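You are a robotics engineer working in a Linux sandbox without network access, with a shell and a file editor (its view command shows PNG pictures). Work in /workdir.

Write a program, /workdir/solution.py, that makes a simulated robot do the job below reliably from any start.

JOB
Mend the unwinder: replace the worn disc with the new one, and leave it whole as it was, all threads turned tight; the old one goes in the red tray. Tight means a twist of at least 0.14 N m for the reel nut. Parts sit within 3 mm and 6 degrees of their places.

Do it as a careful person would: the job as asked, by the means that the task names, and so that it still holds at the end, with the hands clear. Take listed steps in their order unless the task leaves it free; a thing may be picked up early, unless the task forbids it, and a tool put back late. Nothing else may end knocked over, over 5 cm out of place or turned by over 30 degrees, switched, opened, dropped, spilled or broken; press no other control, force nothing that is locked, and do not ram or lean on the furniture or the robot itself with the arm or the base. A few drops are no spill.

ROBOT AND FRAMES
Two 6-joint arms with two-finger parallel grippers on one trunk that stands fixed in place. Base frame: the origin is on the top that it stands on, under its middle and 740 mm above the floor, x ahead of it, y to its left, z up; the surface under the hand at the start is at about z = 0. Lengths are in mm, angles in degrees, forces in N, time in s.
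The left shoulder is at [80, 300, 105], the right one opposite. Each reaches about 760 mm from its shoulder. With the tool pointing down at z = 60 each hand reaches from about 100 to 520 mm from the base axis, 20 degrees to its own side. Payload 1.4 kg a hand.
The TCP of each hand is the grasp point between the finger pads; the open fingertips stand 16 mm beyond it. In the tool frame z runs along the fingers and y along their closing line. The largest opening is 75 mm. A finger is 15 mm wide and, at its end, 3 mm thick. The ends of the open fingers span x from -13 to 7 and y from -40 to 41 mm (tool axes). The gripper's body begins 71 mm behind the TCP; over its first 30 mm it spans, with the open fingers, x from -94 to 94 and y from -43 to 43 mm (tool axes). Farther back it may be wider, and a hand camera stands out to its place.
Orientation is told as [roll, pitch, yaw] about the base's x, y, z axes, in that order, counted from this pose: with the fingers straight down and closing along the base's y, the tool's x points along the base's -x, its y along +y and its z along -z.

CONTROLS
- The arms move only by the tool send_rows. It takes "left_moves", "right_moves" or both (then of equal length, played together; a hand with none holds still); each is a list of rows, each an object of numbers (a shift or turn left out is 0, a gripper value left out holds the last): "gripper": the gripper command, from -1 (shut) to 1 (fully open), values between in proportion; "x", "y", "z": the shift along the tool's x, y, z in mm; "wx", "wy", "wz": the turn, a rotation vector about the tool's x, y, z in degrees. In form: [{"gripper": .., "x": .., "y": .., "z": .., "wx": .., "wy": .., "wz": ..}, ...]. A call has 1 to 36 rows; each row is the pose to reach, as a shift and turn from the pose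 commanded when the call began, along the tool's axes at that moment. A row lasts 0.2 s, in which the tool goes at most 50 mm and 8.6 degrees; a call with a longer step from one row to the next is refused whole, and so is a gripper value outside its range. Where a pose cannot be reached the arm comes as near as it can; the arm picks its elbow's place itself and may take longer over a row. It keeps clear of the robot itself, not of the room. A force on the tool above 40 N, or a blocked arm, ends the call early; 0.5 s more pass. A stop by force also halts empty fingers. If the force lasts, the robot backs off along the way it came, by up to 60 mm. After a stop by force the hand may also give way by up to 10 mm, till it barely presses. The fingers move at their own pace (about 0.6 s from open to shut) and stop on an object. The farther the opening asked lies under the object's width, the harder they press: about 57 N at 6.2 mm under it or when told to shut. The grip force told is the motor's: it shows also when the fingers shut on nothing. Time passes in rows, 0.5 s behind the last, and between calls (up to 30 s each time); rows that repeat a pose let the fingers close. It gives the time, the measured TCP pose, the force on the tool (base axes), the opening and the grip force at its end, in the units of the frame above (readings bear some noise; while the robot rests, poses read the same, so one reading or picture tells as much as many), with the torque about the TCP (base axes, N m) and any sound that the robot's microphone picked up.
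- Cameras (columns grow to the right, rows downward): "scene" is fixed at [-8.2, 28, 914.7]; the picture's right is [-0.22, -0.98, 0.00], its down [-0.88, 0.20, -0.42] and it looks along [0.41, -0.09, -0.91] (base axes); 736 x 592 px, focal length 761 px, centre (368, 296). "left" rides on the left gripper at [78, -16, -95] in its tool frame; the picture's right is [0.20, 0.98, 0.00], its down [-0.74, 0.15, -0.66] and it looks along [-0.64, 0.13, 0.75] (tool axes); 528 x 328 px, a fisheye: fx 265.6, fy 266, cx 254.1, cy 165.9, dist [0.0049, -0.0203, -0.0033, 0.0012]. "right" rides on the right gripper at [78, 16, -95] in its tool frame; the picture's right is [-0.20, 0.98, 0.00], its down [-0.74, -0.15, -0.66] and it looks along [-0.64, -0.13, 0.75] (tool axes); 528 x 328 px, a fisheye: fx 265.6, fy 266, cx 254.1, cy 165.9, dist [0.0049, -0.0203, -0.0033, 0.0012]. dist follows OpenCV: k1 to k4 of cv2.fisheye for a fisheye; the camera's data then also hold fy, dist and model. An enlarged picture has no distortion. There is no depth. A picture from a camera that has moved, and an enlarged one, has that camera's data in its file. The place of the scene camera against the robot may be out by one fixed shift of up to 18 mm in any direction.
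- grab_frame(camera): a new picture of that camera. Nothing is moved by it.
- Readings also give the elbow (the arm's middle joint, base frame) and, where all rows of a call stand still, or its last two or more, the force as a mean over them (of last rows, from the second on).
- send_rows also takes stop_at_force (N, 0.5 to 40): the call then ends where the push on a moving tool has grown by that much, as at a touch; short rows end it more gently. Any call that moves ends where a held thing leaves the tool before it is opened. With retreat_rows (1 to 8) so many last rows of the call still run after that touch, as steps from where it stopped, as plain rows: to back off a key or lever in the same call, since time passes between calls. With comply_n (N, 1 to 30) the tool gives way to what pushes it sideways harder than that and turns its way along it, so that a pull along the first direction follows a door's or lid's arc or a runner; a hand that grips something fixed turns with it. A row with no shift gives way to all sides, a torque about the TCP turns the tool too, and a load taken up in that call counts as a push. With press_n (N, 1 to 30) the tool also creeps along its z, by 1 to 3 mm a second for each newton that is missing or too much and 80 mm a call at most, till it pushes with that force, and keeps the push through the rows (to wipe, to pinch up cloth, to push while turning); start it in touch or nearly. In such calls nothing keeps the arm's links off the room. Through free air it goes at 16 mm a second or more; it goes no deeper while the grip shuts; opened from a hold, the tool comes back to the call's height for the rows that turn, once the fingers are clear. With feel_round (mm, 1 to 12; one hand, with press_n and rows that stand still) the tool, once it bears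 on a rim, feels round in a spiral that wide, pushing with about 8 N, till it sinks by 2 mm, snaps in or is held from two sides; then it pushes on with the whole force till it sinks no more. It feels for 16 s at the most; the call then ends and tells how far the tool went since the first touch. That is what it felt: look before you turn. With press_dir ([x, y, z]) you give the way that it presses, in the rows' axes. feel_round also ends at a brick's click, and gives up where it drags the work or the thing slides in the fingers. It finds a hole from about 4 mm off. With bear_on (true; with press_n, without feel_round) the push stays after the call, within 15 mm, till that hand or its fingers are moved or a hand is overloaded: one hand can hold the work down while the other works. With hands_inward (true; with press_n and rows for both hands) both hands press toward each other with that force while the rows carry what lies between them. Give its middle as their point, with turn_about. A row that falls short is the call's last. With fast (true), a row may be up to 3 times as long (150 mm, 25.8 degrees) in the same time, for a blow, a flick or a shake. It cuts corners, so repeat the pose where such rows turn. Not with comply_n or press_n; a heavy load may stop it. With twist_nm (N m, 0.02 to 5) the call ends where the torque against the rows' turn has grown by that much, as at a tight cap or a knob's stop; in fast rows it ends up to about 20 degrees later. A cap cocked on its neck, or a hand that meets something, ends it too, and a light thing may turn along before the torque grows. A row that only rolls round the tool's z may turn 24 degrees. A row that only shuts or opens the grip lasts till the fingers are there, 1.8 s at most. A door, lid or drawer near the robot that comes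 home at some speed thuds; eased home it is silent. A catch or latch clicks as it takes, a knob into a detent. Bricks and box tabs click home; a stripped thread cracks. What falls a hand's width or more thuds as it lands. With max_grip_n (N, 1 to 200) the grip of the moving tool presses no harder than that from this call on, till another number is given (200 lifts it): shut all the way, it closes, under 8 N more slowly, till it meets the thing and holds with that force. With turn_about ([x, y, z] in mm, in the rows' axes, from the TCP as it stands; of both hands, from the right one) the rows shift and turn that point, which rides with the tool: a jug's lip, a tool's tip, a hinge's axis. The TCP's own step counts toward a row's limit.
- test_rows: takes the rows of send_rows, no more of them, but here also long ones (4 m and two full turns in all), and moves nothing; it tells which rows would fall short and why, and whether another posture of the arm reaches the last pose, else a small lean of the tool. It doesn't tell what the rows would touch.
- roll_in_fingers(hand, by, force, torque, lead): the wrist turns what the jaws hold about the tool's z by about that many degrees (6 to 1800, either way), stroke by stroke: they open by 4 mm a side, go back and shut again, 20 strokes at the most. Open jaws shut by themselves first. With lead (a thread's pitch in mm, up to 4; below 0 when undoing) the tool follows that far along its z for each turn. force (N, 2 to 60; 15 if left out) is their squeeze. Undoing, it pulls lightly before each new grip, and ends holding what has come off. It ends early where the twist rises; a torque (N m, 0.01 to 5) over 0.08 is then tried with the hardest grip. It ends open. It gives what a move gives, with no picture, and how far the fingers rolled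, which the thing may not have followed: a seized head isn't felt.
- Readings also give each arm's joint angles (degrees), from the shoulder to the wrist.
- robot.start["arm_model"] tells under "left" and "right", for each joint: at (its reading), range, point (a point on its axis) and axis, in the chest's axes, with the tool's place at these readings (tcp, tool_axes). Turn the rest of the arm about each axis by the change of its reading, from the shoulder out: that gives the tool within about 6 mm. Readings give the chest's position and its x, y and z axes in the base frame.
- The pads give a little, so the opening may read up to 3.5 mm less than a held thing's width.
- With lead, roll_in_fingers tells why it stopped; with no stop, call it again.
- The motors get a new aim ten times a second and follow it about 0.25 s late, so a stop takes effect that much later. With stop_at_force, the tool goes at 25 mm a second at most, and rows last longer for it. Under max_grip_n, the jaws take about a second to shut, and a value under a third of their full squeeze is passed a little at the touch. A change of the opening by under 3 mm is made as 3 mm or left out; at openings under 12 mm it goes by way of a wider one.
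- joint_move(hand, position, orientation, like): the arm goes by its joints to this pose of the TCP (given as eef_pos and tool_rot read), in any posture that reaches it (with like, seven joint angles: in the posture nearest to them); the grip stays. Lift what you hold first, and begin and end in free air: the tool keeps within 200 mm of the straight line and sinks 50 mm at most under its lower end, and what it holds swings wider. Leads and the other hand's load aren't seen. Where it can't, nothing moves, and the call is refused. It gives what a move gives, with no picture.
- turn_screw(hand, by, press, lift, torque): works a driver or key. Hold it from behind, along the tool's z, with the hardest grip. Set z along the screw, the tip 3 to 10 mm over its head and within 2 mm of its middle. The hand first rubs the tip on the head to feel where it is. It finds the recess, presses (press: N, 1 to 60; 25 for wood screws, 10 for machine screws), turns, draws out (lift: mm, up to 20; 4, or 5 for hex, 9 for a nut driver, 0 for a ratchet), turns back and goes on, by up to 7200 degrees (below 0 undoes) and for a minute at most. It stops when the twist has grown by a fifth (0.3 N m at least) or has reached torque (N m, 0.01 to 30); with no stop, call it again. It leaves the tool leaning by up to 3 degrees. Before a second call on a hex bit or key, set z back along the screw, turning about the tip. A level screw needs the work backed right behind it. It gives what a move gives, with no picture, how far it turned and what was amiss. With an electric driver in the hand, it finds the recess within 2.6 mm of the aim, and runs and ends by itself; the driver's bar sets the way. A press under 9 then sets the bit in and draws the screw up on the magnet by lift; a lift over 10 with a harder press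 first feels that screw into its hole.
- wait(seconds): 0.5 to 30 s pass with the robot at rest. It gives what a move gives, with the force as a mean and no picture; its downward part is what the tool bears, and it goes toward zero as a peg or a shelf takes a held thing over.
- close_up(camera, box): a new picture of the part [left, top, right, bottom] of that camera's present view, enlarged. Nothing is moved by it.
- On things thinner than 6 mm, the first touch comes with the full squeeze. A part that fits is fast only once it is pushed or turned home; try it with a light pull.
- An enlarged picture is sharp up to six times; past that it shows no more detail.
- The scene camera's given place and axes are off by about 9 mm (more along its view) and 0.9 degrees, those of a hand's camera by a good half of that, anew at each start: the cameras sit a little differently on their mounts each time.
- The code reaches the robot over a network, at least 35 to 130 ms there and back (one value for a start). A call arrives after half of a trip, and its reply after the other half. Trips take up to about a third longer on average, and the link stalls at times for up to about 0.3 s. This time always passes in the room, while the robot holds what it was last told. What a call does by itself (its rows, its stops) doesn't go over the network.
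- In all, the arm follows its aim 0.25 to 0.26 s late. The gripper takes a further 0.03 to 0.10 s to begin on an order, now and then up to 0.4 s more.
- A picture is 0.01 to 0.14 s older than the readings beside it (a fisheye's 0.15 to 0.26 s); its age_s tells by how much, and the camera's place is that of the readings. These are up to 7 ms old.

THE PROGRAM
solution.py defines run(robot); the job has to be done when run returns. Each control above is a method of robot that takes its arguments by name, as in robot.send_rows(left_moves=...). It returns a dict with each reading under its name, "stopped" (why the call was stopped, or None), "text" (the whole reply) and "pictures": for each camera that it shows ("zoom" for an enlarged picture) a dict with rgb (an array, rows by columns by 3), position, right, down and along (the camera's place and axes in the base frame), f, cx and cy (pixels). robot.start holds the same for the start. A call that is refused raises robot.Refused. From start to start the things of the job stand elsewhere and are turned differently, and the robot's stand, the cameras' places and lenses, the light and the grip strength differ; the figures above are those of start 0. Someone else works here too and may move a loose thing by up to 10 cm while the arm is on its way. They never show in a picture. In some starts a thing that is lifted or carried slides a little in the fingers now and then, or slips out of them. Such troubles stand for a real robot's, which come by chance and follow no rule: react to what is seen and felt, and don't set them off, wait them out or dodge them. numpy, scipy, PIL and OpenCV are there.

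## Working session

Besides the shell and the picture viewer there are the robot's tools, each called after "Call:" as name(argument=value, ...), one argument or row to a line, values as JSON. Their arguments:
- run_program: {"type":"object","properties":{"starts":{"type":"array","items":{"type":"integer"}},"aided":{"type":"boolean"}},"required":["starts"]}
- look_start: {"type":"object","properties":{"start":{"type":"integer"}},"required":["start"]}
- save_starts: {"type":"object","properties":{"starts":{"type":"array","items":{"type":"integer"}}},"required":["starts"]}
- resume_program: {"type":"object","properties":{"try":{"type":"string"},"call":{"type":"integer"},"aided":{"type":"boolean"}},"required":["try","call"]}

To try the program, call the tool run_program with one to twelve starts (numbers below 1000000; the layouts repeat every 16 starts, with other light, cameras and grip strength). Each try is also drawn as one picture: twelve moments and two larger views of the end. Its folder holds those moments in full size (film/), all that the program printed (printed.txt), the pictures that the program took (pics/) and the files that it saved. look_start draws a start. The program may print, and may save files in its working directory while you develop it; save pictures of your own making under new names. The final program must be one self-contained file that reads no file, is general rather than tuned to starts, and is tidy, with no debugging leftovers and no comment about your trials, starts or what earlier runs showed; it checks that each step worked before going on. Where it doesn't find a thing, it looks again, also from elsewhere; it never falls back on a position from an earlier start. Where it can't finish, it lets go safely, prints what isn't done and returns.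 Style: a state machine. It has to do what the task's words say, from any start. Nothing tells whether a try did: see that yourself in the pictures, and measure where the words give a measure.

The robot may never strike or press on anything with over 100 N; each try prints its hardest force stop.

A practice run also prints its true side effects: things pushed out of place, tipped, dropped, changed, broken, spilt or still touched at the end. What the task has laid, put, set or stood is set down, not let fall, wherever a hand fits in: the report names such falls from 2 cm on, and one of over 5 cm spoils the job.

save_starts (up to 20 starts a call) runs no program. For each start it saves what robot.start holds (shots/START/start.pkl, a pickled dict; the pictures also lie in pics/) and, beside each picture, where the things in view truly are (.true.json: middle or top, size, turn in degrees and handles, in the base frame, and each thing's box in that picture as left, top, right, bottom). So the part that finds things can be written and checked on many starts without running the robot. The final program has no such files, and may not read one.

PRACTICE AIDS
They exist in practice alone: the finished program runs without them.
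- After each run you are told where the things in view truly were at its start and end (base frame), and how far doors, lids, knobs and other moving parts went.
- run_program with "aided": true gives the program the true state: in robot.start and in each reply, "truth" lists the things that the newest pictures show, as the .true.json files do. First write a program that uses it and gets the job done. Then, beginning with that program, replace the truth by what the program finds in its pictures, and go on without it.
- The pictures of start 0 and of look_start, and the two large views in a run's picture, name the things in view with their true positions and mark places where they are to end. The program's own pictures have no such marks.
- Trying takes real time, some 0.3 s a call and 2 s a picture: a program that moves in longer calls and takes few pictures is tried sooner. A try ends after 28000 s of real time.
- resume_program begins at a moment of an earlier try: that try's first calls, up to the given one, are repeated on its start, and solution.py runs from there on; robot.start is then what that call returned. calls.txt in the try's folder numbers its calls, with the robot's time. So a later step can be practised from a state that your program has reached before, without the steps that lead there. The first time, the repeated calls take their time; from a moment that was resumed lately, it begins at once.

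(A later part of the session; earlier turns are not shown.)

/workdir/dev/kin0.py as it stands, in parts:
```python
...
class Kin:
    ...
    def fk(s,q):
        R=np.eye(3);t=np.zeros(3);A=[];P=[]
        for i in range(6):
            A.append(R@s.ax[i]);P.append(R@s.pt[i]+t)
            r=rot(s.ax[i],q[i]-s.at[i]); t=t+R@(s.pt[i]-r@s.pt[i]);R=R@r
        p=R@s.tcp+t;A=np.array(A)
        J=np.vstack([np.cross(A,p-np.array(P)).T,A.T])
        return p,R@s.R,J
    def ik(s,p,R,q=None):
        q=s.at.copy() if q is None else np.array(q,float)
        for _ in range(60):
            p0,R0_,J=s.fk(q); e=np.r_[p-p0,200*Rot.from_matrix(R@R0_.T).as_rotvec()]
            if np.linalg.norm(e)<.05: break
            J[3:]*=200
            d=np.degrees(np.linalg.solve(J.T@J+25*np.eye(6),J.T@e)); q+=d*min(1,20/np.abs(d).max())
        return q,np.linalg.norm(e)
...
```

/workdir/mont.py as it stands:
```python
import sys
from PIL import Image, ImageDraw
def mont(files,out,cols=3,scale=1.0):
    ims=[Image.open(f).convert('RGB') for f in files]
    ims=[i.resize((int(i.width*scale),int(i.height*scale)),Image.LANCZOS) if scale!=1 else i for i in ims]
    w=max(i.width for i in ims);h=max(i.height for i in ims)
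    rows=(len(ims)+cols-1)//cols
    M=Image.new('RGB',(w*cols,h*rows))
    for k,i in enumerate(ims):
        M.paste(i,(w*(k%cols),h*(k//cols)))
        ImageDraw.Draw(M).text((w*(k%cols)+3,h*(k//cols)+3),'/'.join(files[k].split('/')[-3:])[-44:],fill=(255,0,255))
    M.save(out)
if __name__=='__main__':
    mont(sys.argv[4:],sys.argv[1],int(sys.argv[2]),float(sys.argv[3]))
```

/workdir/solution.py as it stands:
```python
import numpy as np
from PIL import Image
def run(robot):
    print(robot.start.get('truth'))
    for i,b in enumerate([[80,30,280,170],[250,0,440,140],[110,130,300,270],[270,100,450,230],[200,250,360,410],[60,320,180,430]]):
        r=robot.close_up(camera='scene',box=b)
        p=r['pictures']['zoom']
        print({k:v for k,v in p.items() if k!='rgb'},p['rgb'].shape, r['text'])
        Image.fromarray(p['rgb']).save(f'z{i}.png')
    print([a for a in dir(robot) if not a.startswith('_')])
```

```bash
cd /workdir; cat > dev/lib0.py <<'EOF'
import numpy as np, pickle, time
from scipy.spatial.transform import Rotation as Rot
np.set_printoptions(precision=1,suppress=True,linewidth=170)
R0=np.diag([-1.,1,-1])
def rot(axis,deg): 
    a=np.asarray(axis,float); return Rot.from_rotvec(a/np.linalg.norm(a)*np.radians(deg)).as_matrix()
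def rv(R): return np.degrees(Rot.from_matrix(R).as_rotvec())
LOG=[]
class Arm:
    def __init__(s,robot,side):
        s.robot=robot;s.side=side;s.base=np.array([60,300. if side=='left' else -300,0]);s.take(robot.start);s.cp=s.p.copy();s.cR=s.R.copy()
    def take(s,r):
        s.r=r;s.p=np.array(r[s.side+'_eef_pos']);s.R=Rot.from_euler('xyz',r[s.side+'_tool_rot'],degrees=True).as_matrix()@R0
        s.F=np.array(r[s.side+'_wrist_force']);s.M=np.array(r[s.side+'_moment']);s.w=r[s.side+'_opening'];s.q=np.array(r[s.side+'_joint angles'])
    def ori(s,p,pitch,yaw=0):
        a=np.degrees(np.arctan2(p[1]-s.base[1],p[0]-s.base[0]))
        return rot([0,0,1],a+yaw)@rot([0,1,0],-pitch)@R0
    def show(s,tag):
        print(f"{tag} t={s.r['time_s']:.1f} p",s.p,'dp',s.p-s.cp,'dR',rv(s.R@s.cR.T),'F',s.F,'M',np.round(s.M*100),'w',s.w,s.r[s.side+'_finger_force'],s.r['stopped'] or '')
    def go(s,p,R=None,step=30,astep=7,hold=0,grip=None,tag='',**kw):
        R=s.cR if R is None else R;p=np.array(p,float)
        d=s.cR.T@(p-s.cp);w=rv(s.cR.T@R)
        n=int(max(1,np.ceil(np.linalg.norm(d)/step),np.ceil(np.linalg.norm(w)/astep)))
        n=min(n,36-hold)
        rows=[]
        for i in list(range(1,n+1))+[n]*hold:
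            v=np.r_[d,w]*i/n
            row=dict(zip(('x','y','z','wx','wy','wz'),map(float,v)))
            if grip is not None: row['gripper']=grip/37.5-1
            rows.append(row)
        r=s.robot.send_rows(**{s.side+'_moves':rows},**kw)
        s.take(r);s.cp=p;s.cR=R
        LOG.append(dict(kind='move',side=s.side,tag=tag,cp=p,cR=R,r=r));s.show(tag)
        return r
    def pic(s,tag='',box=None,cam=None):
        cam=cam or s.side
        r=s.robot.grab_frame(camera=cam) if box is None else s.robot.close_up(camera=cam,box=[int(b) for b in box])
        P=list(r['pictures'].values())[0]
        LOG.append(dict(kind='pic',side=s.side,cam=cam,tag=tag,p=s.p,R=s.R,q=s.q,w=s.w,P=P,truth=r.get('truth'),text=r['text']))
        return P
    def scene(s,p,half=60,tag=''):
        P=s.robot.start['pictures'].get('scene') or s.robot.grab_frame(camera='scene')['pictures']['scene']
        d=np.array(p)-P['position'];u=P['cx']+P['f']*(d@P['right'])/(d@P['along']);v=P['cy']+P['f']*(d@P['down'])/(d@P['along'])
        return s.pic(tag,[u-half,v-half*.8,u+half,v+half*.8],'scene')
def truth(r): return {t['name']:t for t in r['truth'] if 'centre' in t}
def save(): pickle.dump(LOG,open('log.pkl','wb'))
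EOF
cat > dev/e1.py <<'EOF'
def run(robot):
    T=truth(robot.start);c=np.array(T['unwinder base']['centre']);c[2]=0
    A=Arm(robot,'left')
    t=time.time()
    r=A.go([330,250,190],A.ori([330,250,0],20));print(r['text'],list(r['pictures']),time.time()-t)
    R=A.ori(c,20);u=(c-A.base)/np.linalg.norm(c-A.base)
    A.go(c+[0,0,190]-u*30,R,hold=2)
    t=time.time();A.pic('a');print(time.time()-t,LOG[-1]['text'])
    A.go(c+[0,0,160],R,hold=2)
    A.pic('b');t=time.time();A.pic('bz',[130,0,380,160]);print(time.time()-t,LOG[-1]['text']);A.scene(c+[0,0,130],90)
    for d in ([1,0,0],[1,0,0],[1,0,0],[1,0,0],[1,0,0],[-1,0,0],[-1,0,0],[-1,0,0],[-1,0,0],[-1,0,0],[0,0,-1],[0,0,-1],[0,0,-1],[0,0,-1],[0,0,2],[0,0,2],[0,0,2],[0,0,2],[0,0,2],[0,0,2]):
        A.go(A.cp+d,tag=str(d))
    A.go(A.cp,grip=0,hold=3)
    A.pic('c');A.pic('cz',[180,60,330,160])
    A.go(A.cp,grip=35,hold=3)
    A.pic('d')
    save()
EOF
cat dev/lib0.py dev/e1.py > solution.py
```

```text
(no output)
```

Call:
run_program(
  starts=[0],
  aided=true,
)

```text
start 0: the program ran to its end; ended at 26 s after 32 calls; force stops 0; side effects: none; picture: runs/003_start0/film.png
truly, at the start (base frame, mm): unwinder base middle [370.0, 29.0, 59.0], turned -66.0 degrees; new disc middle [352.0, 233.0, 21.0], turned 79.0 degrees; string reel middle [370.0, 29.0, 70.0], turned -66.0 degrees; centring bush middle [370.0, 29.0, 93.0], turned -66.0 degrees; reel nut middle [370.0, 29.0, 112.0], turned -66.0 degrees; worn disc middle [370.0, 29.0, 35.0], turned -66.0 degrees; red tray top [337.0, -252.0, 4.0], turned 79.0 degrees; spares board middle [352.0, 233.0, 8.0], turned -101.0 degrees; red tray middle [337.0, -252.0, 15.0], turned -101.0 degrees; towel middle [355.0, 529.0, 22.0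], its own corners [[264.0, 512.0, 4.0], [318.0, 578.0, 4.0], [304.0, 613.0, 13.0], [484.0, 438.0, 10.0]], 25% lying open; red t-shirt middle [367.0, -594.0, 32.0], its own corners (two of the hem, then the upper outer ends) [[446.0, -590.0, 1.0], [374.0, -598.0, 1.0], [318.0, -496.0, 1.0], [422.0, -671.0, 1.0]], the middle of its top edge [283.0, -572.0, 5.0], 21% lying open; unwinder leaflet middle [615.0, -23.0, 133.0], turned -88.0 degrees
truly, at the end (base frame, mm): unwinder base middle [370.0, 29.0, 59.0], turned -66.0 degrees; new disc middle [352.0, 233.0, 21.0], turned 79.0 degrees; string reel middle [370.0, 29.0, 70.0], turned -66.0 degrees; centring bush middle [370.0, 29.0, 93.0], turned -66.0 degrees; reel nut middle [370.0, 29.0, 112.0], turned -66.0 degrees; worn disc middle [370.0, 29.0, 35.0], turned -66.0 degrees; red tray top [337.0, -252.0, 4.0], turned 79.0 degrees; red tray middle [337.0, -252.0, 15.0], turned -101.0 degrees; unwinder leaflet middle [615.0, -23.0, 133.0], turned -88.0 degrees; spares board middle [352.0, 233.0, 8.0], turned -101.0 degrees; red t-shirt middle [367.0, -594.0, 32.0], its own corners (two of the hem, then the upper outer ends) [[446.0, -590.0, 1.0], [374.0, -598.0, 1.0], [318.0, -496.0, 1.0], [422.0, -671.0, 1.0]], the middle of its top edge [283.0, -572.0, 5.0], 21% lying open
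 2.4] dR [0.2 0.5 0.8] F [-3.1  1.5 -1.9] M [2. 5. 1.] w 75.0 0.0 
[1, 0, 0] t=8.0 p [369.   33.1 162.2] dp [-4.   4.1  2.2] dR [0.1 0.4 0.8] F [-4.4  3.5 -2.5] M [-5. -3.  4.] w 75.0 0.1 
[1, 0, 0] t=8.7 p [369.3  33.4 162.1] dp [-4.7  4.4  2.1] dR [0.1 0.3 0.7] F [-3.2  2.6 -3.1] M [1. 3. 2.] w 75.0 0.0 
[1, 0, 0] t=9.5 p [370.1  33.  162.2] dp [-4.9  4.   2.2] dR [0.1 0.3 0.6] F [-4.   3.2 -3.1] M [ 0. -3.  4.] w 75.0 0.0 
[-1, 0, 0] t=10.3 p [370.2  33.  162.2] dp [-3.8  4.   2.2] dR [0.1 0.3 0.6] F [-3.6  1.8 -1.2] M [-4. -2. -2.] w 75.0 0.0 
[-1, 0, 0] t=11.1 p [369.9  32.6 162.3] dp [-3.1  3.6  2.3] dR [0.1 0.2 0.5] F [-3.   2.1 -3. ] M [-3. -2.  2.] w 75.0 0.0 
[-1, 0, 0] t=11.9 p [369.9  32.5 162.4] dp [-2.1  3.5  2.4] dR [0.1 0.2 0.5] F [-1.7  1.6  0.2] M [2. 0. 3.] w 75.0 0.0 
[-1, 0, 0] t=12.7 p [369.6  31.9 162.6] dp [-1.4  2.9  2.6] dR [0.1 0.2 0.4] F [-1.5  1.2 -1.3] M [ 0. -2. -3.] w 75.0 0.0 
[-1, 0, 0] t=13.5 p [369.5  31.8 162.6] dp [-0.5  2.8  2.6] dR [0.1 0.2 0.4] F [-0.3  0.3  0.8] M [ 3. -1.  3.] w 75.0 0.1 
[0, 0, -1] t=14.3 p [369.5  31.5 162.6] dp [-0.5  2.5  3.6] dR [0.1 0.2 0.4] F [0.1 0.2 0.9] M [4. 0. 0.] w 75.0 0.1 
[0, 0, -1] t=15.1 p [370.1  30.7 162.5] dp [0.1 1.7 4.5] dR [-0.1  0.1  0.4] F [ 1.4 -1.1  1.9] M [6. 3. 1.] w 75.0 0.1 
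[0, 0, -1] t=15.9 p [370.1  31.1 161.1] dp [0.1 2.1 4.1] dR [-0.1  0.1  0.4] F [ 1.7 -1.4  1.6] M [ 2.  2. -1.] w 75.0 0.1 
[0, 0, -1] t=16.7 p [370.7  30.2 160.4] dp [0.7 1.2 4.4] dR [-0.1 -0.   0.4] F [ 2.  -0.5  1.6] M [0. 7. 0.] w 75.0 0.1 
[0, 0, 2] t=17.5 p [370.9  30.2 160.4] dp [0.9 1.2 2.4] dR [-0.2 -0.1  0.4] F [0.1 0.6 1. ] M [0. 4. 3.] w 75.0 0.1 
[0, 0, 2] t=18.3 p [371.   30.3 160.4] dp [1.  1.3 0.4] dR [-0.1 -0.   0.4] F [-2.5  2.1 -1.1] M [-1. -5.  2.] w 75.0 0.0 
[0, 0, 2] t=19.1 p [370.4  30.7 160.6] dp [ 0.4  1.7 -1.4] dR [-0.1  0.1  0.4] F [-2.3  2.1 -2.3] M [-1. -3.  0.] w 75.0 0.1 
[0, 0, 2] t=19.9 p [369.8  30.7 163.3] dp [-0.2  1.7 -0.7] dR [-0.1  0.1  0.4] F [-2.1  1.7 -2.1] M [-3. -4.  1.] w 75.0 0.1 
[0, 0, 2] t=20.6 p [370.4  31.2 166.1] dp [0.4 2.2 0.1] dR [-0.2 -0.1  0.4] F [-2.4  1.7 -3.3] M [ 0. -3.  1.] w 75.0 0.0 
[0, 0, 2] t=21.4 p [370.2  30.5 169.8] dp [0.2 1.5 1.8] dR [-0.4 -0.3  0.4] F [-3.   2.8 -3.3] M [-1. -2.  2.] w 75.0 0.0 
 t=23.4 p [369.8  31.3 170. ] dp [-0.2  2.3  2. ] dR [-0.3 -0.2  0.3] F [-1.8  1.5 -0.7] M [ 0. -5.  0.] w 0.0 42.1 
 t=25.4 p [370.1  31.8 170. ] dp [0.1 2.8 2. ] dR [-0.3 -0.2  0.4] F [-2.8  2.7 -2.8] M [-4. -3.  0.] w 35.0 0.0
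```

```bash
cd /workdir; head -48 runs/003_start0/printed.txt | cut -c1-250; ls runs/003_start0/pics; python3 mont.py pics/a.png 3 1 $(ls runs/003_start0/pics/*.png | tail -n +4)
```

```text
 t=1.4 p [329.2 250.8 193.2] dp [-0.8  0.8  3.2] dR [-0.7  0.5  0.5] F [ 1.2 -0.1  2.5] M [-5. -1.  0.] w 75.0 0.1 
time_s: 1.4
left_eef_pos: [329.2, 250.8, 193.2]
left_tool_rot: [-0.8, -19.6, -9.7]
left_wrist_force: [1.2, -0.1, 2.5]
left_moment: [-0.05, -0.01, 0.0]
left_opening: 75.0
left_finger_force: 0.1
left_joint angles: [9.9, -6.3, 0.0, 94.7, 72.0, 89.3, 0.2]
left_elbow: [50.9, 301.1, 367.1]
right_eef_pos: [398.4, -293.8, 122.1]
right_tool_rot: [0.6, 1.1, -0.2]
right_wrist_force: [0.8, 0.5, 0.2]
right_moment: [0.01, -0.01, 0.02]
right_opening: 75.0
right_finger_force: 0.1
right_joint angles: [0.6, 25.9, 0.0, 73.5, 81.6, 89.4, 0.9]
right_elbow: [194.9, -298.9, 342.8]
left joints allow a turn about the tool's z of: [120.0, -120.0]
chest position: [-0.0, 0.1, 104.8]
chest axes: [[1.0, 0.0, 0.0], [0.0, 1.0, 0.0], [0.0, 0.0, 1.0]] [] 1.1105191707611084
 t=3.8 p [346.9  50.9 190.7] dp [-0.5  2.2  0.7] dR [-0.4 -0.   0.9] F [-2.5  3.1 -1.9] M [-3. -4.  7.] w 75.0 0.1 
0.7451553344726562 taken
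 t=5.3 p [364.7  35.  160.1] dp [-5.3  6.   0.1] dR [0.5 0.9 0.9] F [-2.4  2.6 -2. ] M [5. 4. 7.] w 75.0 0.2 
0.6953983306884766 1.65 times; it has an f, cx and cy of its own
[1, 0, 0] t=6.4 p [365.8  34.7 161.3] dp [-5.2  5.7  1.3] dR [0.3 0.7 0.8] F [-3.2  3.2 -2.9] M [5. 5. 3.] w 75.0 0.0 
[1, 0, 0] t=7.2 p [367.1  34.4 162.4] dp [-4.9  5.4  2.4] dR [0.2 0.5 0.8] F [-3.1  1.5 -1.9] M [2. 5. 1.] w 75.0 0.0 
[1, 0, 0] t=8.0 p [369.   33.1 162.2] dp [-4.   4.1  2.2] dR [0.1 0.4 0.8] F [-4.4  3.5 -2.5] M [-5. -3.  4.] w 75.0 0.1 
[1, 0, 0] t=8.7 p [369.3  33.4 162.1] dp [-4.7  4.4  2.1] dR [0.1 0.3 0.7] F [-3.2  2.6 -3.1] M [1. 3. 2.] w 75.0 0.0 
[1, 0, 0] t=9.5 p [370.1  33.  162.2] dp [-4.9  4.   2.2] dR [0.1 0.3 0.6] F [-4.   3.2 -3.1] M [ 0. -3.  4.] w 75.0 0.0 
[-1, 0, 0] t=10.3 p [370.2  33.  162.2] dp [-3.8  4.   2.2] dR [0.1 0.3 0.6] F [-3.6  1.8 -1.2] M [-4. -2. -2.] w 75.0 0.0 
[-1, 0, 0] t=11.1 p [369.9  32.6 162.3] dp [-3.1  3.6  2.3] dR [0.1 0.2 0.5] F [-3.   2.1 -3. ] M [-3. -2.  2.] w 75.0 0.0 
[-1, 0, 0] t=11.9 p [369.9  32.5 162.4] dp [-2.1  3.5  2.4] dR [0.1 0.2 0.5] F [-1.7  1.6  0.2] M [2. 0. 3.] w 75.0 0.0 
[-1, 0, 0] t=12.7 p [369.6  31.9 162.6] dp [-1.4  2.9  2.6] dR [0.1 0.2 0.4] F [-1.5  1.2 -1.3] M [ 0. -2. -3.] w 75.0 0.0 
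[-1, 0, 0] t=13.5 p [369.5  31.8 162.6] dp [-0.5  2.8  2.6] dR [0.1 0.2 0.4] F [-0.3  0.3  0.8] M [ 3. -1.  3.] w 75.0 0.1 
[0, 0, -1] t=14.3 p [369.5  31.5 162.6] dp [-0.5  2.5  3.6] dR [0.1 0.2 0.4] F [0.1 0.2 0.9] M [4. 0. 0.] w 75.0 0.1 
[0, 0, -1] t=15.1 p [370.1  30.7 162.5] dp [0.1 1.7 4.5] dR [-0.1  0.1  0.4] F [ 1.4 -1.1  1.9] M [6. 3. 1.] w 75.0 0.1 
[0, 0, -1] t=15.9 p [370.1  31.1 161.1] dp [0.1 2.1 4.1] dR [-0.1  0.1  0.4] F [ 1.7 -1.4  1.6] M [ 2.  2. -1.] w 75.0 0.1 
[0, 0, -1] t=16.7 p [370.7  30.2 160.4] dp [0.7 1.2 4.4] dR [-0.1 -0.   0.4] F [ 2.  -0.5  1.6] M [0. 7. 0.] w 75.0 0.1 
[0, 0, 2] t=17.5 p [370.9  30.2 160.4] dp [0.9 1.2 2.4] dR [-0.2 -0.1  0.4] F [0.1 0.6 1. ] M [0. 4. 3.] w 75.0 0.1 
[0, 0, 2] t=18.3 p [371.   30.3 160.4] dp [1.  1.3 0.4] dR [-0.1 -0.   0.4] F [-2.5  2.1 -1.1] M [-1. -5.  2.] w 75.0 0.0 
[0, 0, 2] t=19.1 p [370.4  30.7 160.6] dp [ 0.4  1.7 -1.4] dR [-0.1  0.1  0.4] F [-2.3  2.1 -2.3] M [-1. -3.  0.] w 75.0 0.1 
[0, 0, 2] t=19.9 p [369.8  30.7 163.3] dp [-0.2  1.7 -0.7] dR [-0.1  0.1  0.4] F [-2.1  1.7 -2.1] M [-3. -4.  1.] w 75.0 0.1 
[0, 0, 2] t=20.6 p [370.4  31.2 166.1] dp [0.4 2.2 0.1] dR [-0.2 -0.1  0.4] F [-2.4  1.7 -3.3] M [ 0. -3.  1.] w 75.0 0.0 
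[0, 0, 2] t=21.4 p [370.2  30.5 169.8] dp [0.2 1.5 1.8] dR [-0.4 -0.3  0.4] F [-3.   2.8 -3.3] M [-1. -2.  2.] w 75.0 0.0 
 t=23.4 p [369.8  31.3 170. ] dp [-0.2  2.3  2. ] dR [-0.3 -0.2  0.3] F [-1.8  1.5 -0.7] M [ 0. -5.  0.] w 0.0 42.1 
 t=25.4 p [370.1  31.8 170. ] dp [0.1 2.8 2. ] dR [-0.3 -0.2  0.4] F [-2.8  2.7 -2.8] M [-4. -3.  0.] w 35.0 0.0 
000_left.json
000_left.png
000_right.json
000_right.png
000_scene.json
000_scene.png
003_left.json
003_left.png
006_left.json
006_left.png
007_zoom.json
007_zoom.png
008_zoom.json
008_zoom.png
033_left.json
033_left.png
034_zoom.json
034_zoom.png
036_left.json
036_left.png
```

View /workdir/pics/a.png

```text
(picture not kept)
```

```bash
cd /workdir; sed -n '/^class Kin/,/^if __name__/p' dev/kin0.py | head -n -1 >> dev/lib0.py
cat >> dev/lib0.py <<'EOF'
def path(s,poses,tag='',quiet=False,**kw):
    rows=[]
    for P in poses:
        row=dict(zip(('x','y','z','wx','wy','wz'),map(float,np.r_[s.cR.T@(P[0]-s.cp),rv(s.cR.T@P[1])])))
        if len(P)>2 and P[2] is not None: row['gripper']=P[2]/37.5-1
        rows.append(row)
    r=s.robot.send_rows(**{s.side+'_moves':rows},**kw)
    s.take(r);s.cp=np.array(poses[-1][0]);s.cR=poses[-1][1]
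    LOG.append(dict(kind='move',side=s.side,tag=tag,cp=s.cp,cR=s.cR,r=r))
    if not quiet: s.show(tag)
    return r
Arm.path=path
EOF
cat > dev/e2.py <<'EOF'
def run(robot):
    np.set_printoptions(precision=2)
    A=Arm(robot,'left');K=Kin(robot.start,'left')
    p=np.array([330,230,180.])
    A.go(p,A.ori(p,20))
    q0,_=K.ik(A.cp,A.cR)
    def qm(): return K.ik(A.p,A.R,q0)[0]
    def goq(qs,tag,**kw):
        A.path([K.fk(q)[:2] for q in qs],quiet=True,**kw)
        print(tag,'t',A.r['time_s'],'dq',qm()-qs[-1],'dp',A.p-A.cp,'F',A.F)
    q=q0.copy()
    sg=np.array([1,1,-1,1,1,1.])
    for s,n in ((1,6),(-1,6),(1,1),(-1,1),(1,20),(-1,20)):
        q1=q0+s*sg*2
        goq([q+(q1-q)*(i+1)/n for i in range(n)],f'ramp {s} {n}',fast=True);q=q1
        goq([q]*3,'   hold')
    rng=np.random.default_rng(0)
    for amp,n in ((1.5,12),(1.5,24),(2.5,24)):
      for k in range(4):
        q=q0+rng.uniform(-1,1,6)
        goq([q]*2+[q+sg*amp*(1-i/n)*(-1)**i for i in range(n+1)],f'dither {amp} {n}',fast=True)
    for amp,n in ((1.5,12),):
      for k in range(4):
        q=q0+rng.uniform(-1,1,6)
        goq([q]*2+[q+sg*amp*(1-i/n)*(-1)**i for i in range(n+1) for _ in range(2)],f'dither2 {amp} {n}',fast=True)
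    save()
EOF
cat dev/lib0.py dev/e2.py > solution.py
```

```text
(no output)
```

Call:
run_program(
  starts=[0,9],
  aided=true,
)

```text
start 0: the program ran to its end; ended at 110 s after 29 calls; force stops 0; side effects: none; picture: runs/004_start0/film.png
truly, at the start (base frame, mm): unwinder base middle [370.0, 29.0, 59.0], turned -66.0 degrees; new disc middle [352.0, 233.0, 21.0], turned 79.0 degrees; string reel middle [370.0, 29.0, 70.0], turned -66.0 degrees; centring bush middle [370.0, 29.0, 93.0], turned -66.0 degrees; reel nut middle [370.0, 29.0, 112.0], turned -66.0 degrees; worn disc middle [370.0, 29.0, 35.0], turned -66.0 degrees; red tray top [337.0, -252.0, 4.0], turned 79.0 degrees; spares board middle [352.0, 233.0, 8.0], turned -101.0 degrees; red tray middle [337.0, -252.0, 15.0], turned -101.0 degrees; towel middle [355.0, 529.0, 22.0], its own corners [[264.0, 512.0, 4.0], [318.0, 578.0, 4.0], [304.0, 613.0, 13.0], [484.0, 438.0, 10.0]], 25% lying open; red t-shirt middle [367.0, -594.0, 32.0], its own corners (two of the hem, then the upper outer ends) [[446.0, -590.0, 1.0], [374.0, -598.0, 1.0], [318.0, -496.0, 1.0], [422.0, -671.0, 1.0]], the middle of its top edge [283.0, -572.0, 5.0], 21% lying open; unwinder leaflet middle [615.0, -23.0, 133.0], turned -88.0 degrees
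truly, at the end (base frame, mm): unwinder base middle [370.0, 29.0, 59.0], turned -66.0 degrees; new disc middle [352.0, 233.0, 21.0], turned 79.0 degrees; string reel middle [370.0, 29.0, 70.0], turned -66.0 degrees; centring bush middle [370.0, 29.0, 93.0], turned -66.0 degrees; reel nut middle [370.0, 29.0, 112.0], turned -66.0 degrees; worn disc middle [370.0, 29.0, 35.0], turned -66.0 degrees; red tray top [337.0, -252.0, 4.0], turned 79.0 degrees; red tray middle [337.0, -252.0, 15.0], turned -101.0 degrees; spares board middle [352.0, 233.0, 8.0], turned -101.0 degrees; red t-shirt middle [367.0, -594.0, 32.0], its own corners (two of the hem, then the upper outer ends) [[446.0, -590.0, 1.0], [374.0, -598.0, 1.0], [318.0, -496.0, 1.0], [422.0, -671.0, 1.0]], the middle of its top edge [283.0, -572.0, 5.0], 21% lying open; towel middle [355.0, 529.0, 22.0], its own corners [[264.0, 512.0, 4.0], [318.0, 578.0, 4.0], [304.0, 613.0, 13.0], [484.0, 438.0, 10.0]], 25% lying open; unwinder leaflet middle [615.0, -23.0, 133.0], turned -88.0 degrees
 0.69  0.37  0.36] dp [ 0.59 -0.36 -0.78] F [ 2.1 -1.3  2.4]
ramp 1 1 t 8.3 dq [-0.23 -0.66  1.18 -1.41 -0.98 -1.05] dp [ 0.86 -1.19 -2.01] F [-2.6  0.9 -1.9]
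   hold t 9.5 dq [-0.11 -0.55  1.06 -0.67 -0.29 -0.45] dp [-1.34  0.41 -2.31] F [-2.1  2.  -2.4]
ramp -1 1 t 10.3 dq [ 0.39  0.84 -0.94  1.4   1.43  1.27] dp [-1.41  1.64 -0.18] F [ 1.1 -1.6  1.5]
   hold t 11.5 dq [ 0.23  0.79 -0.9   0.94  0.31  0.47] dp [-0.11 -0.56  0.22] F [ 0.8 -1.8  0.6]
ramp 1 20 t 16.1 dq [-0.78 -0.56  0.97 -0.59 -0.91 -0.8 ] dp [-0.94  2.11 -1.91] F [-2.3  2.8 -2.4]
   hold t 17.2 dq [-0.7  -0.59  0.98 -0.56 -0.79 -0.73] dp [-1.14  2.11 -1.81] F [-2.1  0.9 -2.8]
ramp -1 20 t 21.8 dq [ 0.32  0.69 -0.64  0.78  0.64  0.56] dp [-0.31 -0.06 -0.48] F [ 2.7 -2.2  1.5]
   hold t 23.0 dq [ 0.11  0.66 -0.62  0.7   0.33  0.27] dp [-0.01  0.24 -0.38] F [ 1.5 -1.5  2.1]
dither 1.5 12 t 26.6 dq [-0.09  0.05  0.41 -0.11  0.02  0.02] dp [-0.61  0.67 -2.25] F [-0.4 -0.8 -0.9]
dither 1.5 12 t 30.2 dq [ 0.02 -0.   -0.21 -0.02  0.07  0.11] dp [ 0.75 -0.16  1.05] F [ 0.4 -0.1  0.8]
dither 1.5 12 t 33.9 dq [ 0.09  0.4  -0.13  0.14  0.11 -0.23] dp [ 0.37 -0.01 -1.3 ] F [ 1.5 -0.7  1.5]
dither 1.5 12 t 37.5 dq [-0.01  0.02  0.14  0.09  0.18  0.01] dp [-0.66  0.73 -0.88] F [-0.1  0.1  0. ]
dither 1.5 24 t 43.4 dq [ 0.07  0.05 -0.27  0.    0.17  0.11] dp [ 0.95 -0.18  1.12] F [1.2 0.2 1.1]
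dither 1.5 24 t 49.4 dq [-0.02  0.04  0.14  0.23  0.04  0.09] dp [-1.24  0.5  -1.05] F [0.6 0.7 0.4]
dither 1.5 24 t 55.4 dq [-0.16  0.18 -0.23  0.19  0.01 -0.08] dp [0.4  0.82 0.25] F [-0.2  0.1  0.5]
dither 1.5 24 t 61.4 dq [0.08 0.45 0.17 0.04 0.15 0.04] dp [-0.1   0.04 -2.9 ] F [-0.5 -0.4  0.2]
dither 2.5 24 t 67.4 dq [-0.11  0.09  0.15 -0.07  0.02 -0.07] dp [ 0.04  0.66 -1.1 ] F [-0.9  0.  -1.4]
dither 2.5 24 t 73.4 dq [-0.11  0.08  0.18 -0.06 -0.   -0.05] dp [-0.07  0.64 -1.22] F [ 0.2 -0.3 -0.8]
dither 2.5 24 t 79.4 dq [-0.06  0.08 -0.   -0.02  0.08  0.11] dp [ 0.33  0.37 -0.35] F [-0.6 -0.3 -0.9]
dither 2.5 24 t 85.5 dq [-0.09 -0.01  0.32  0.07  0.13 -0.06] dp [-1.14  1.16 -1.59] F [-0.8  0.5 -1.4]
dither2 1.5 12 t 91.7 dq [-0.08  0.05  0.15 -0.16 -0.   -0.02] dp [ 0.33  0.35 -0.88] F [-0.8  0.7  0.7]
dither2 1.5 12 t 97.8 dq [-0.09  0.07  0.11 -0.11  0.06  0.03] dp [ 0.31  0.51 -0.79] F [-0.5  0.7  0. ]
dither2 1.5 12 t 104.1 dq [0.02 0.21 0.03 0.   0.02 0.01] dp [ 0.14 -0.11 -1.06] F [-0.8  0.1 -0.3]
dither2 1.5 12 t 110.3 dq [-0.04  0.2   0.07  0.04  0.05 -0.01] dp [-0.08  0.36 -1.31] F [ 0.1 -0.1 -0.1]

start 9: the program ran to its end; ended at 110 s after 29 calls; force stops 0; side effects: none; picture: runs/004_start9/film.png
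truly, at the start (base frame, mm): unwinder base middle [263.0, 118.0, 59.0], turned -95.0 degrees; new disc middle [430.0, 290.0, 21.0], turned 89.0 degrees; string reel middle [263.0, 118.0, 70.0], turned -95.0 degrees; centring bush middle [263.0, 118.0, 93.0], turned -95.0 degrees; reel nut middle [263.0, 118.0, 112.0], turned -95.0 degrees; red tray top [404.0, -227.0, 4.0], turned 111.0 degrees; spares board middle [430.0, 290.0, 8.0], turned -91.0 degrees; red tray middle [404.0, -227.0, 15.0], turned -69.0 degrees; red t-shirt middle [417.0, -544.0, 32.0], its own corners (two of the hem, then the upper outer ends) [[496.0, -540.0, 1.0], [424.0, -548.0, 1.0], [368.0, -446.0, 1.0], [472.0, -621.0, 1.0]], the middle of its top edge [333.0, -522.0, 5.0], 21% lying open; towel middle [405.0, 579.0, 22.0], its own corners [[314.0, 562.0, 4.0], [368.0, 628.0, 4.0], [354.0, 663.0, 13.0], [534.0, 488.0, 10.0]], 25% lying open; unwinder leaflet middle [621.0, -75.0, 133.0], turned -94.0 degrees
truly, at the end (base frame, mm): unwinder base middle [263.0, 118.0, 59.0], turned -95.0 degrees; new disc middle [430.0, 290.0, 21.0], turned 89.0 degrees; string reel middle [263.0, 118.0, 70.0], turned -95.0 degrees; centring bush middle [263.0, 118.0, 93.0], turned -95.0 degrees; reel nut middle [263.0, 118.0, 112.0], turned -95.0 degrees; red tray top [404.0, -227.0, 4.0], turned 111.0 degrees; red tray middle [404.0, -227.0, 15.0], turned -69.0 degrees; spares board middle [430.0, 290.0, 8.0], turned -91.0 degrees; red t-shirt middle [417.0, -544.0, 32.0], its own corners (two of the hem, then the upper outer ends) [[496.0, -540.0, 1.0], [424.0, -548.0, 1.0], [368.0, -446.0, 1.0], [472.0, -621.0, 1.0]], the middle of its top edge [333.0, -522.0, 5.0], 21% lying open; unwinder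 leaflet middle [621.0, -75.0, 133.0], turned -94.0 degrees; towel middle [405.0, 579.0, 22.0], its own corners [[314.0, 562.0, 4.0], [368.0, 628.0, 4.0], [354.0, 663.0, 13.0], [534.0, 488.0, 10.0]], 25% lying open
 0.79  0.69] dp [-0.11  0.04 -0.18] F [ 3.2 -0.6  2.2]
ramp 1 1 t 8.2 dq [-0.23 -0.9   1.48 -1.37 -1.11 -1.14] dp [-0.64 -1.1  -2.41] F [-3.1  0.9 -3.7]
   hold t 9.4 dq [-0.18 -0.99  1.5  -0.89 -0.67 -0.72] dp [-2.54  0.2  -2.41] F [-2.6  0.6 -1.5]
ramp -1 1 t 10.2 dq [ 0.35  0.58 -0.87  1.29  1.47  1.15] dp [-1.41  2.04  0.72] F [ 1.  -0.9  2.7]
   hold t 11.4 dq [ 0.24  0.56 -0.82  0.79  0.88  0.67] dp [0.29 0.84 1.02] F [ 2.  -1.9  1.7]
ramp 1 20 t 16.0 dq [-0.42 -0.74  1.15 -0.68 -0.72 -0.56] dp [-1.74  0.9  -1.91] F [-3.1  2.  -2.6]
   hold t 17.2 dq [-0.42 -0.76  1.14 -0.66 -0.72 -0.56] dp [-1.84  0.9  -1.81] F [-3.   1.6 -3.3]
ramp -1 20 t 21.8 dq [ 0.27  0.7  -0.68  0.7   0.73  0.8 ] dp [ 0.19  0.14 -0.28] F [ 2.6 -0.5  1.8]
   hold t 23.0 dq [ 0.27  0.65 -0.53  0.5   0.69  0.7 ] dp [ 0.49  0.04 -0.68] F [ 2.7 -1.3  1.3]
dither 1.5 12 t 26.6 dq [-0.09 -0.11  0.59 -0.23 -0.06 -0.16] dp [-0.92  0.67 -2.36] F [-0.1 -0.7 -1.1]
dither 1.5 12 t 30.2 dq [-0.11  0.2   0.01 -0.05  0.06  0.08] dp [ 0.56  0.54 -0.95] F [0.4 0.1 1.1]
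dither 1.5 12 t 33.8 dq [ 0.02  0.3  -0.34  0.46  0.09 -0.01] dp [-0.33  0.29  0.01] F [ 0.9 -0.3  0.4]
dither 1.5 12 t 37.4 dq [-0.03  0.03  0.23  0.09  0.07 -0.01] dp [-0.97  0.63 -1.38] F [0.8 0.5 0.9]
dither 1.5 24 t 43.4 dq [-0.09  0.21 -0.25  0.03  0.15  0.06] dp [1.16 0.52 0.32] F [ 0.4 -0.2  1. ]
dither 1.5 24 t 49.4 dq [-0.13  0.11  0.14 -0.04  0.07  0.18] dp [ 0.06  0.7  -1.15] F [ 0.4 -1.2  0.1]
dither 1.5 24 t 55.4 dq [-0.14  0.17 -0.    0.17  0.05  0.04] dp [-0.29  0.91 -0.85] F [1.  1.2 0.9]
dither 1.5 24 t 61.4 dq [-0.13  0.3   0.04  0.01  0.01 -0.06] dp [ 0.39  0.64 -1.6 ] F [-0.1  1.1  0.4]
dither 2.5 24 t 67.5 dq [-0.14 -0.03  0.14  0.06  0.01 -0.1 ] dp [-0.55  0.96 -0.6 ] F [-1.4 -0.1 -1.2]
dither 2.5 24 t 73.5 dq [-0.07  0.08  0.17  0.06 -0.02 -0.1 ] dp [-0.58  0.54 -1.22] F [ 1.5 -0.2 -0.6]
dither 2.5 24 t 79.5 dq [-0.12 -0.19  0.46 -0.01  0.02 -0.04] dp [-1.47  1.07 -1.45] F [-1.9 -0.5 -2. ]
dither 2.5 24 t 85.5 dq [ 0.04  0.05  0.04  0.09  0.04 -0.04] dp [-0.44  0.06 -0.49] F [-1.9  0.4 -0.1]
dither2 1.5 12 t 91.7 dq [-0.14  0.05  0.25  0.04 -0.09 -0.26] dp [-0.77  0.84 -1.48] F [-0.2 -0.6  0.3]
dither2 1.5 12 t 97.9 dq [-0.21  0.04  0.2   0.03 -0.05  0.02] dp [-0.49  1.01 -1.18] F [ 0.2 -0.3  0.5]
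dither2 1.5 12 t 104.1 dq [ 0.    0.02  0.39 -0.07  0.04  0.08] dp [-0.95  0.3  -1.96] F [ 0.5 -0.9  0.1]
dither2 1.5 12 t 110.3 dq [-0.15 -0.09  0.4  -0.09 -0.06 -0.03] dp [-0.88  0.86 -1.51] F [ 0.7 -0.8  0.1]
```

```bash
cd /workdir; for f in 006_left 007_zoom 033_left 034_zoom; do cat runs/003_start0/pics/$f.json; echo; done
cat >> dev/lib0.py <<'EOF'
import builtins
_f=open('log.txt','w')
def print(*a): builtins.print(*a,file=_f,flush=True)
DB=np.array([.5,.75,.95,.8,.8,.8])
def fine(s,p,R=None,speed=3.,extra=.3,tail=8,grip=None,tag='',quiet=False,**kw):
    R=s.cR if R is None else R;p=np.array(p,float)
    K=s.K;sg=np.array([1,1,-1,1,1,1.]);w=rv(R@s.cR.T)
    n=int(min(36-2*tail-1,max(1,np.ceil(np.linalg.norm(p-s.cp)/speed),np.ceil(np.linalg.norm(w)/3))))
    n-=n%2
    q=s.q[[0,1,3,4,5,6]];poses=[]
    for i in range(n+2*tail):
        t=min(1,(i+1)/max(n,1))
        q,_=K.ik(s.cp+(p-s.cp)*t,Rot.from_rotvec(np.radians(w*t)).as_matrix()@s.cR,q)
        k=max(0,(i-n)//2)
        amp=DB+extra-(extra+.3)*k/max(tail-1,1)
        poses.append((*K.fk(q+sg*amp*(-1)**(i//2))[:2],grip))
    poses.append((p,R,grip))
    return s.path(poses,tag=tag,quiet=quiet,**kw)
Arm.fine=fine
def jm(s,p,R):
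    r=s.robot.joint_move(hand=s.side,position=[float(v) for v in p],orientation=[float(v) for v in Rot.from_matrix(R@R0).as_euler('xyz',degrees=True)])
    s.take(r);s.cp=np.array(p,float);s.cR=R;s.show('jm')
Arm.jm=jm
EOF
cat > dev/e3.py <<'EOF'
def run(robot):
    T=truth(robot.start);c=np.array(T['unwinder base']['centre']);c[2]=0
    for side in ('left','right'):
        A=Arm(robot,side);A.K=Kin(robot.start,side);sy=1 if side=='left' else -1
        home=np.array([300,300*sy,170.])
        A.jm(home,A.ori(home,10))
        for g in (75,50,25,0):
            A.go(A.cp,grip=g,hold=2);A.pic(f'fing{g}',[150,20,360,230])
        A.go(A.cp,grip=75)
        R=A.ori(c,20);u=(c-A.base)/np.linalg.norm(c-A.base);v=np.cross([0,0,1],u);Z=np.array([0,0,1.])
        A.go(c+[0,0,175],R,hold=2)
        box=[130,0,380,160]
        for i,(d,th,yaw) in enumerate(((Z*160,20,0),(Z*160+v*15,20,0),(Z*160,20,0),(Z*160-v*15,20,0),(Z*160,20,0),(Z*160-u*15,20,0),(Z*160,20,0),(Z*145,20,0),(Z*175,20,0),(Z*145,20,40),(Z*145,20,-40),(Z*145,20,0),(Z*160,28,0))):
            A.fine(c+d,A.ori(c,th,yaw),tag=f'{side}{i}',fast=True)
            A.pic(f'{side}{i}',box)
        A.scene(c+Z*130,90)
        A.go(home,A.ori(home,10))
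    A.scene(c+Z*70,90)
    save()
EOF
cat dev/lib0.py dev/e3.py > solution.py
```

```text
{"position": [274.6, 90.5, 224.7], "right": [0.4869, 0.8707, -0.0694], "down": [0.4716, -0.1951, 0.8599], "along": [0.7353, -0.4514, -0.5056], "f": 265.6, "cx": 254.1, "cy": 165.9, "fy": 266.0, "dist": [0.0049, -0.0203, -0.0033, 0.0012], "model": "fisheye", "age_s": 0.202}
{"position": [274.6, 90.5, 224.7], "right": [0.4869, 0.8707, -0.0694], "down": [0.4715, -0.1951, 0.86], "along": [0.7353, -0.4515, -0.5055], "f": 438.2, "cx": 261.5, "cy": 444.0, "age_s": 0.192}
{"position": [278.7, 88.3, 232.4], "right": [0.4957, 0.8657, -0.0709], "down": [0.4532, -0.1882, 0.8713], "along": [0.7409, -0.464, -0.4856], "f": 265.6, "cx": 254.1, "cy": 165.9, "fy": 266.0, "dist": [0.0049, -0.0203, -0.0033, 0.0012], "model": "fisheye", "age_s": 0.178}
{"position": [278.7, 88.3, 232.4], "right": [0.4957, 0.8657, -0.0709], "down": [0.4532, -0.1882, 0.8713], "along": [0.7409, -0.464, -0.4856], "f": 859.2, "cx": 260.4, "cy": 459.5, "age_s": 0.179}
```

Call:
run_program(
  starts=[10,14],
  aided=true,
)

```text
start 10: the program ran to its end; ended at 177 s after 79 calls; force stops 0; side effects: none; picture: runs/005_start10/film.png
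truly, at the start (base frame, mm): unwinder base middle [317.0, 3.0, 59.0], turned -62.0 degrees; new disc middle [240.0, 272.0, 21.0], turned 83.0 degrees; string reel middle [317.0, 3.0, 70.0], turned -62.0 degrees; centring bush middle [317.0, 3.0, 93.0], turned -62.0 degrees; reel nut middle [317.0, 3.0, 112.0], turned -62.0 degrees; worn disc middle [317.0, 3.0, 35.0], turned -62.0 degrees; red tray top [291.0, -269.0, 4.0], turned 115.0 degrees; red tray middle [291.0, -269.0, 15.0], turned -65.0 degrees; spares board middle [240.0, 272.0, 8.0], turned -97.0 degrees; unwinder leaflet middle [527.0, 37.0, 133.0], turned -90.0 degrees; red t-shirt middle [267.0, -544.0, 32.0], its own corners (two of the hem, then the upper outer ends) [[346.0, -540.0, 1.0], [274.0, -548.0, 1.0], [218.0, -446.0, 1.0], [322.0, -621.0, 1.0]], the middle of its top edge [183.0, -522.0, 5.0], 21% lying open; towel middle [255.0, 579.0, 22.0], its own corners [[164.0, 562.0, 4.0], [218.0, 628.0, 4.0], [204.0, 663.0, 13.0], [384.0, 488.0, 10.0]], 25% lying open
truly, at the end (base frame, mm): unwinder base middle [317.0, 3.0, 59.0], turned -62.0 degrees; new disc middle [240.0, 272.0, 21.0], turned 83.0 degrees; string reel middle [317.0, 3.0, 70.0], turned -62.0 degrees; centring bush middle [317.0, 3.0, 93.0], turned -62.0 degrees; reel nut middle [317.0, 3.0, 112.0], turned -62.0 degrees; worn disc middle [317.0, 3.0, 35.0], turned -62.0 degrees; red tray top [291.0, -269.0, 4.0], turned 115.0 degrees; red tray middle [291.0, -269.0, 15.0], turned -65.0 degrees; spares board middle [240.0, 272.0, 8.0], turned -97.0 degrees; red t-shirt middle [267.0, -544.0, 32.0], its own corners (two of the hem, then the upper outer ends) [[346.0, -540.0, 1.0], [274.0, -548.0, 1.0], [218.0, -446.0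, 1.0], [322.0, -621.0, 1.0]], the middle of its top edge [183.0, -522.0, 5.0], 21% lying open; towel middle [255.0, 579.0, 22.0], its own corners [[164.0, 562.0, 4.0], [218.0, 628.0, 4.0], [204.0, 663.0, 13.0], [384.0, 488.0, 10.0]], 25% lying open; unwinder leaflet middle [527.0, 37.0, 133.0], turned -90.0 degrees

start 14: the program ran to its end; ended at 171 s after 79 calls; force stops 0; side effects: none; picture: runs/005_start14/film.png
truly, at the start (base frame, mm): unwinder base middle [165.0, 2.0, 59.0], turned -77.0 degrees; new disc middle [355.0, 251.0, 21.0], turned 95.0 degrees; string reel middle [165.0, 2.0, 70.0], turned -77.0 degrees; centring bush middle [165.0, 2.0, 93.0], turned -77.0 degrees; reel nut middle [165.0, 2.0, 112.0], turned -77.0 degrees; red tray top [283.0, -253.0, 4.0], turned 102.0 degrees; spares board middle [355.0, 251.0, 8.0], turned -85.0 degrees; red tray middle [283.0, -253.0, 15.0], turned -78.0 degrees; unwinder leaflet middle [514.0, -55.0, 133.0], turned -90.0 degrees; towel middle [305.0, 529.0, 22.0], its own corners [[214.0, 512.0, 4.0], [268.0, 578.0, 4.0], [254.0, 613.0, 13.0], [434.0, 438.0, 10.0]], 25% lying open; red t-shirt middle [317.0, -594.0, 32.0], its own corners (two of the hem, then the upper outer ends) [[396.0, -590.0, 1.0], [324.0, -598.0, 1.0], [268.0, -496.0, 1.0], [372.0, -671.0, 1.0]], the middle of its top edge [233.0, -572.0, 5.0], 21% lying open
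truly, at the end (base frame, mm): unwinder base middle [165.0, 2.0, 59.0], turned -77.0 degrees; new disc middle [355.0, 251.0, 21.0], turned 95.0 degrees; string reel middle [165.0, 2.0, 70.0], turned -77.0 degrees; red tray top [283.0, -253.0, 4.0], turned 102.0 degrees; red tray middle [283.0, -253.0, 15.0], turned -78.0 degrees; spares board middle [355.0, 251.0, 8.0], turned -85.0 degrees; towel middle [305.0, 529.0, 22.0], its own corners [[214.0, 512.0, 4.0], [268.0, 578.0, 4.0], [254.0, 613.0, 13.0], [434.0, 438.0, 10.0]], 25% lying open; red t-shirt middle [317.0, -594.0, 32.0], its own corners (two of the hem, then the upper outer ends) [[396.0, -590.0, 1.0], [324.0, -598.0, 1.0], [268.0, -496.0, 1.0], [372.0, -671.0, 1.0]], the middle of its top edge [233.0, -572.0, 5.0], 21% lying open; unwinder leaflet middle [514.0, -55.0, 133.0], turned -90.0 degrees
```

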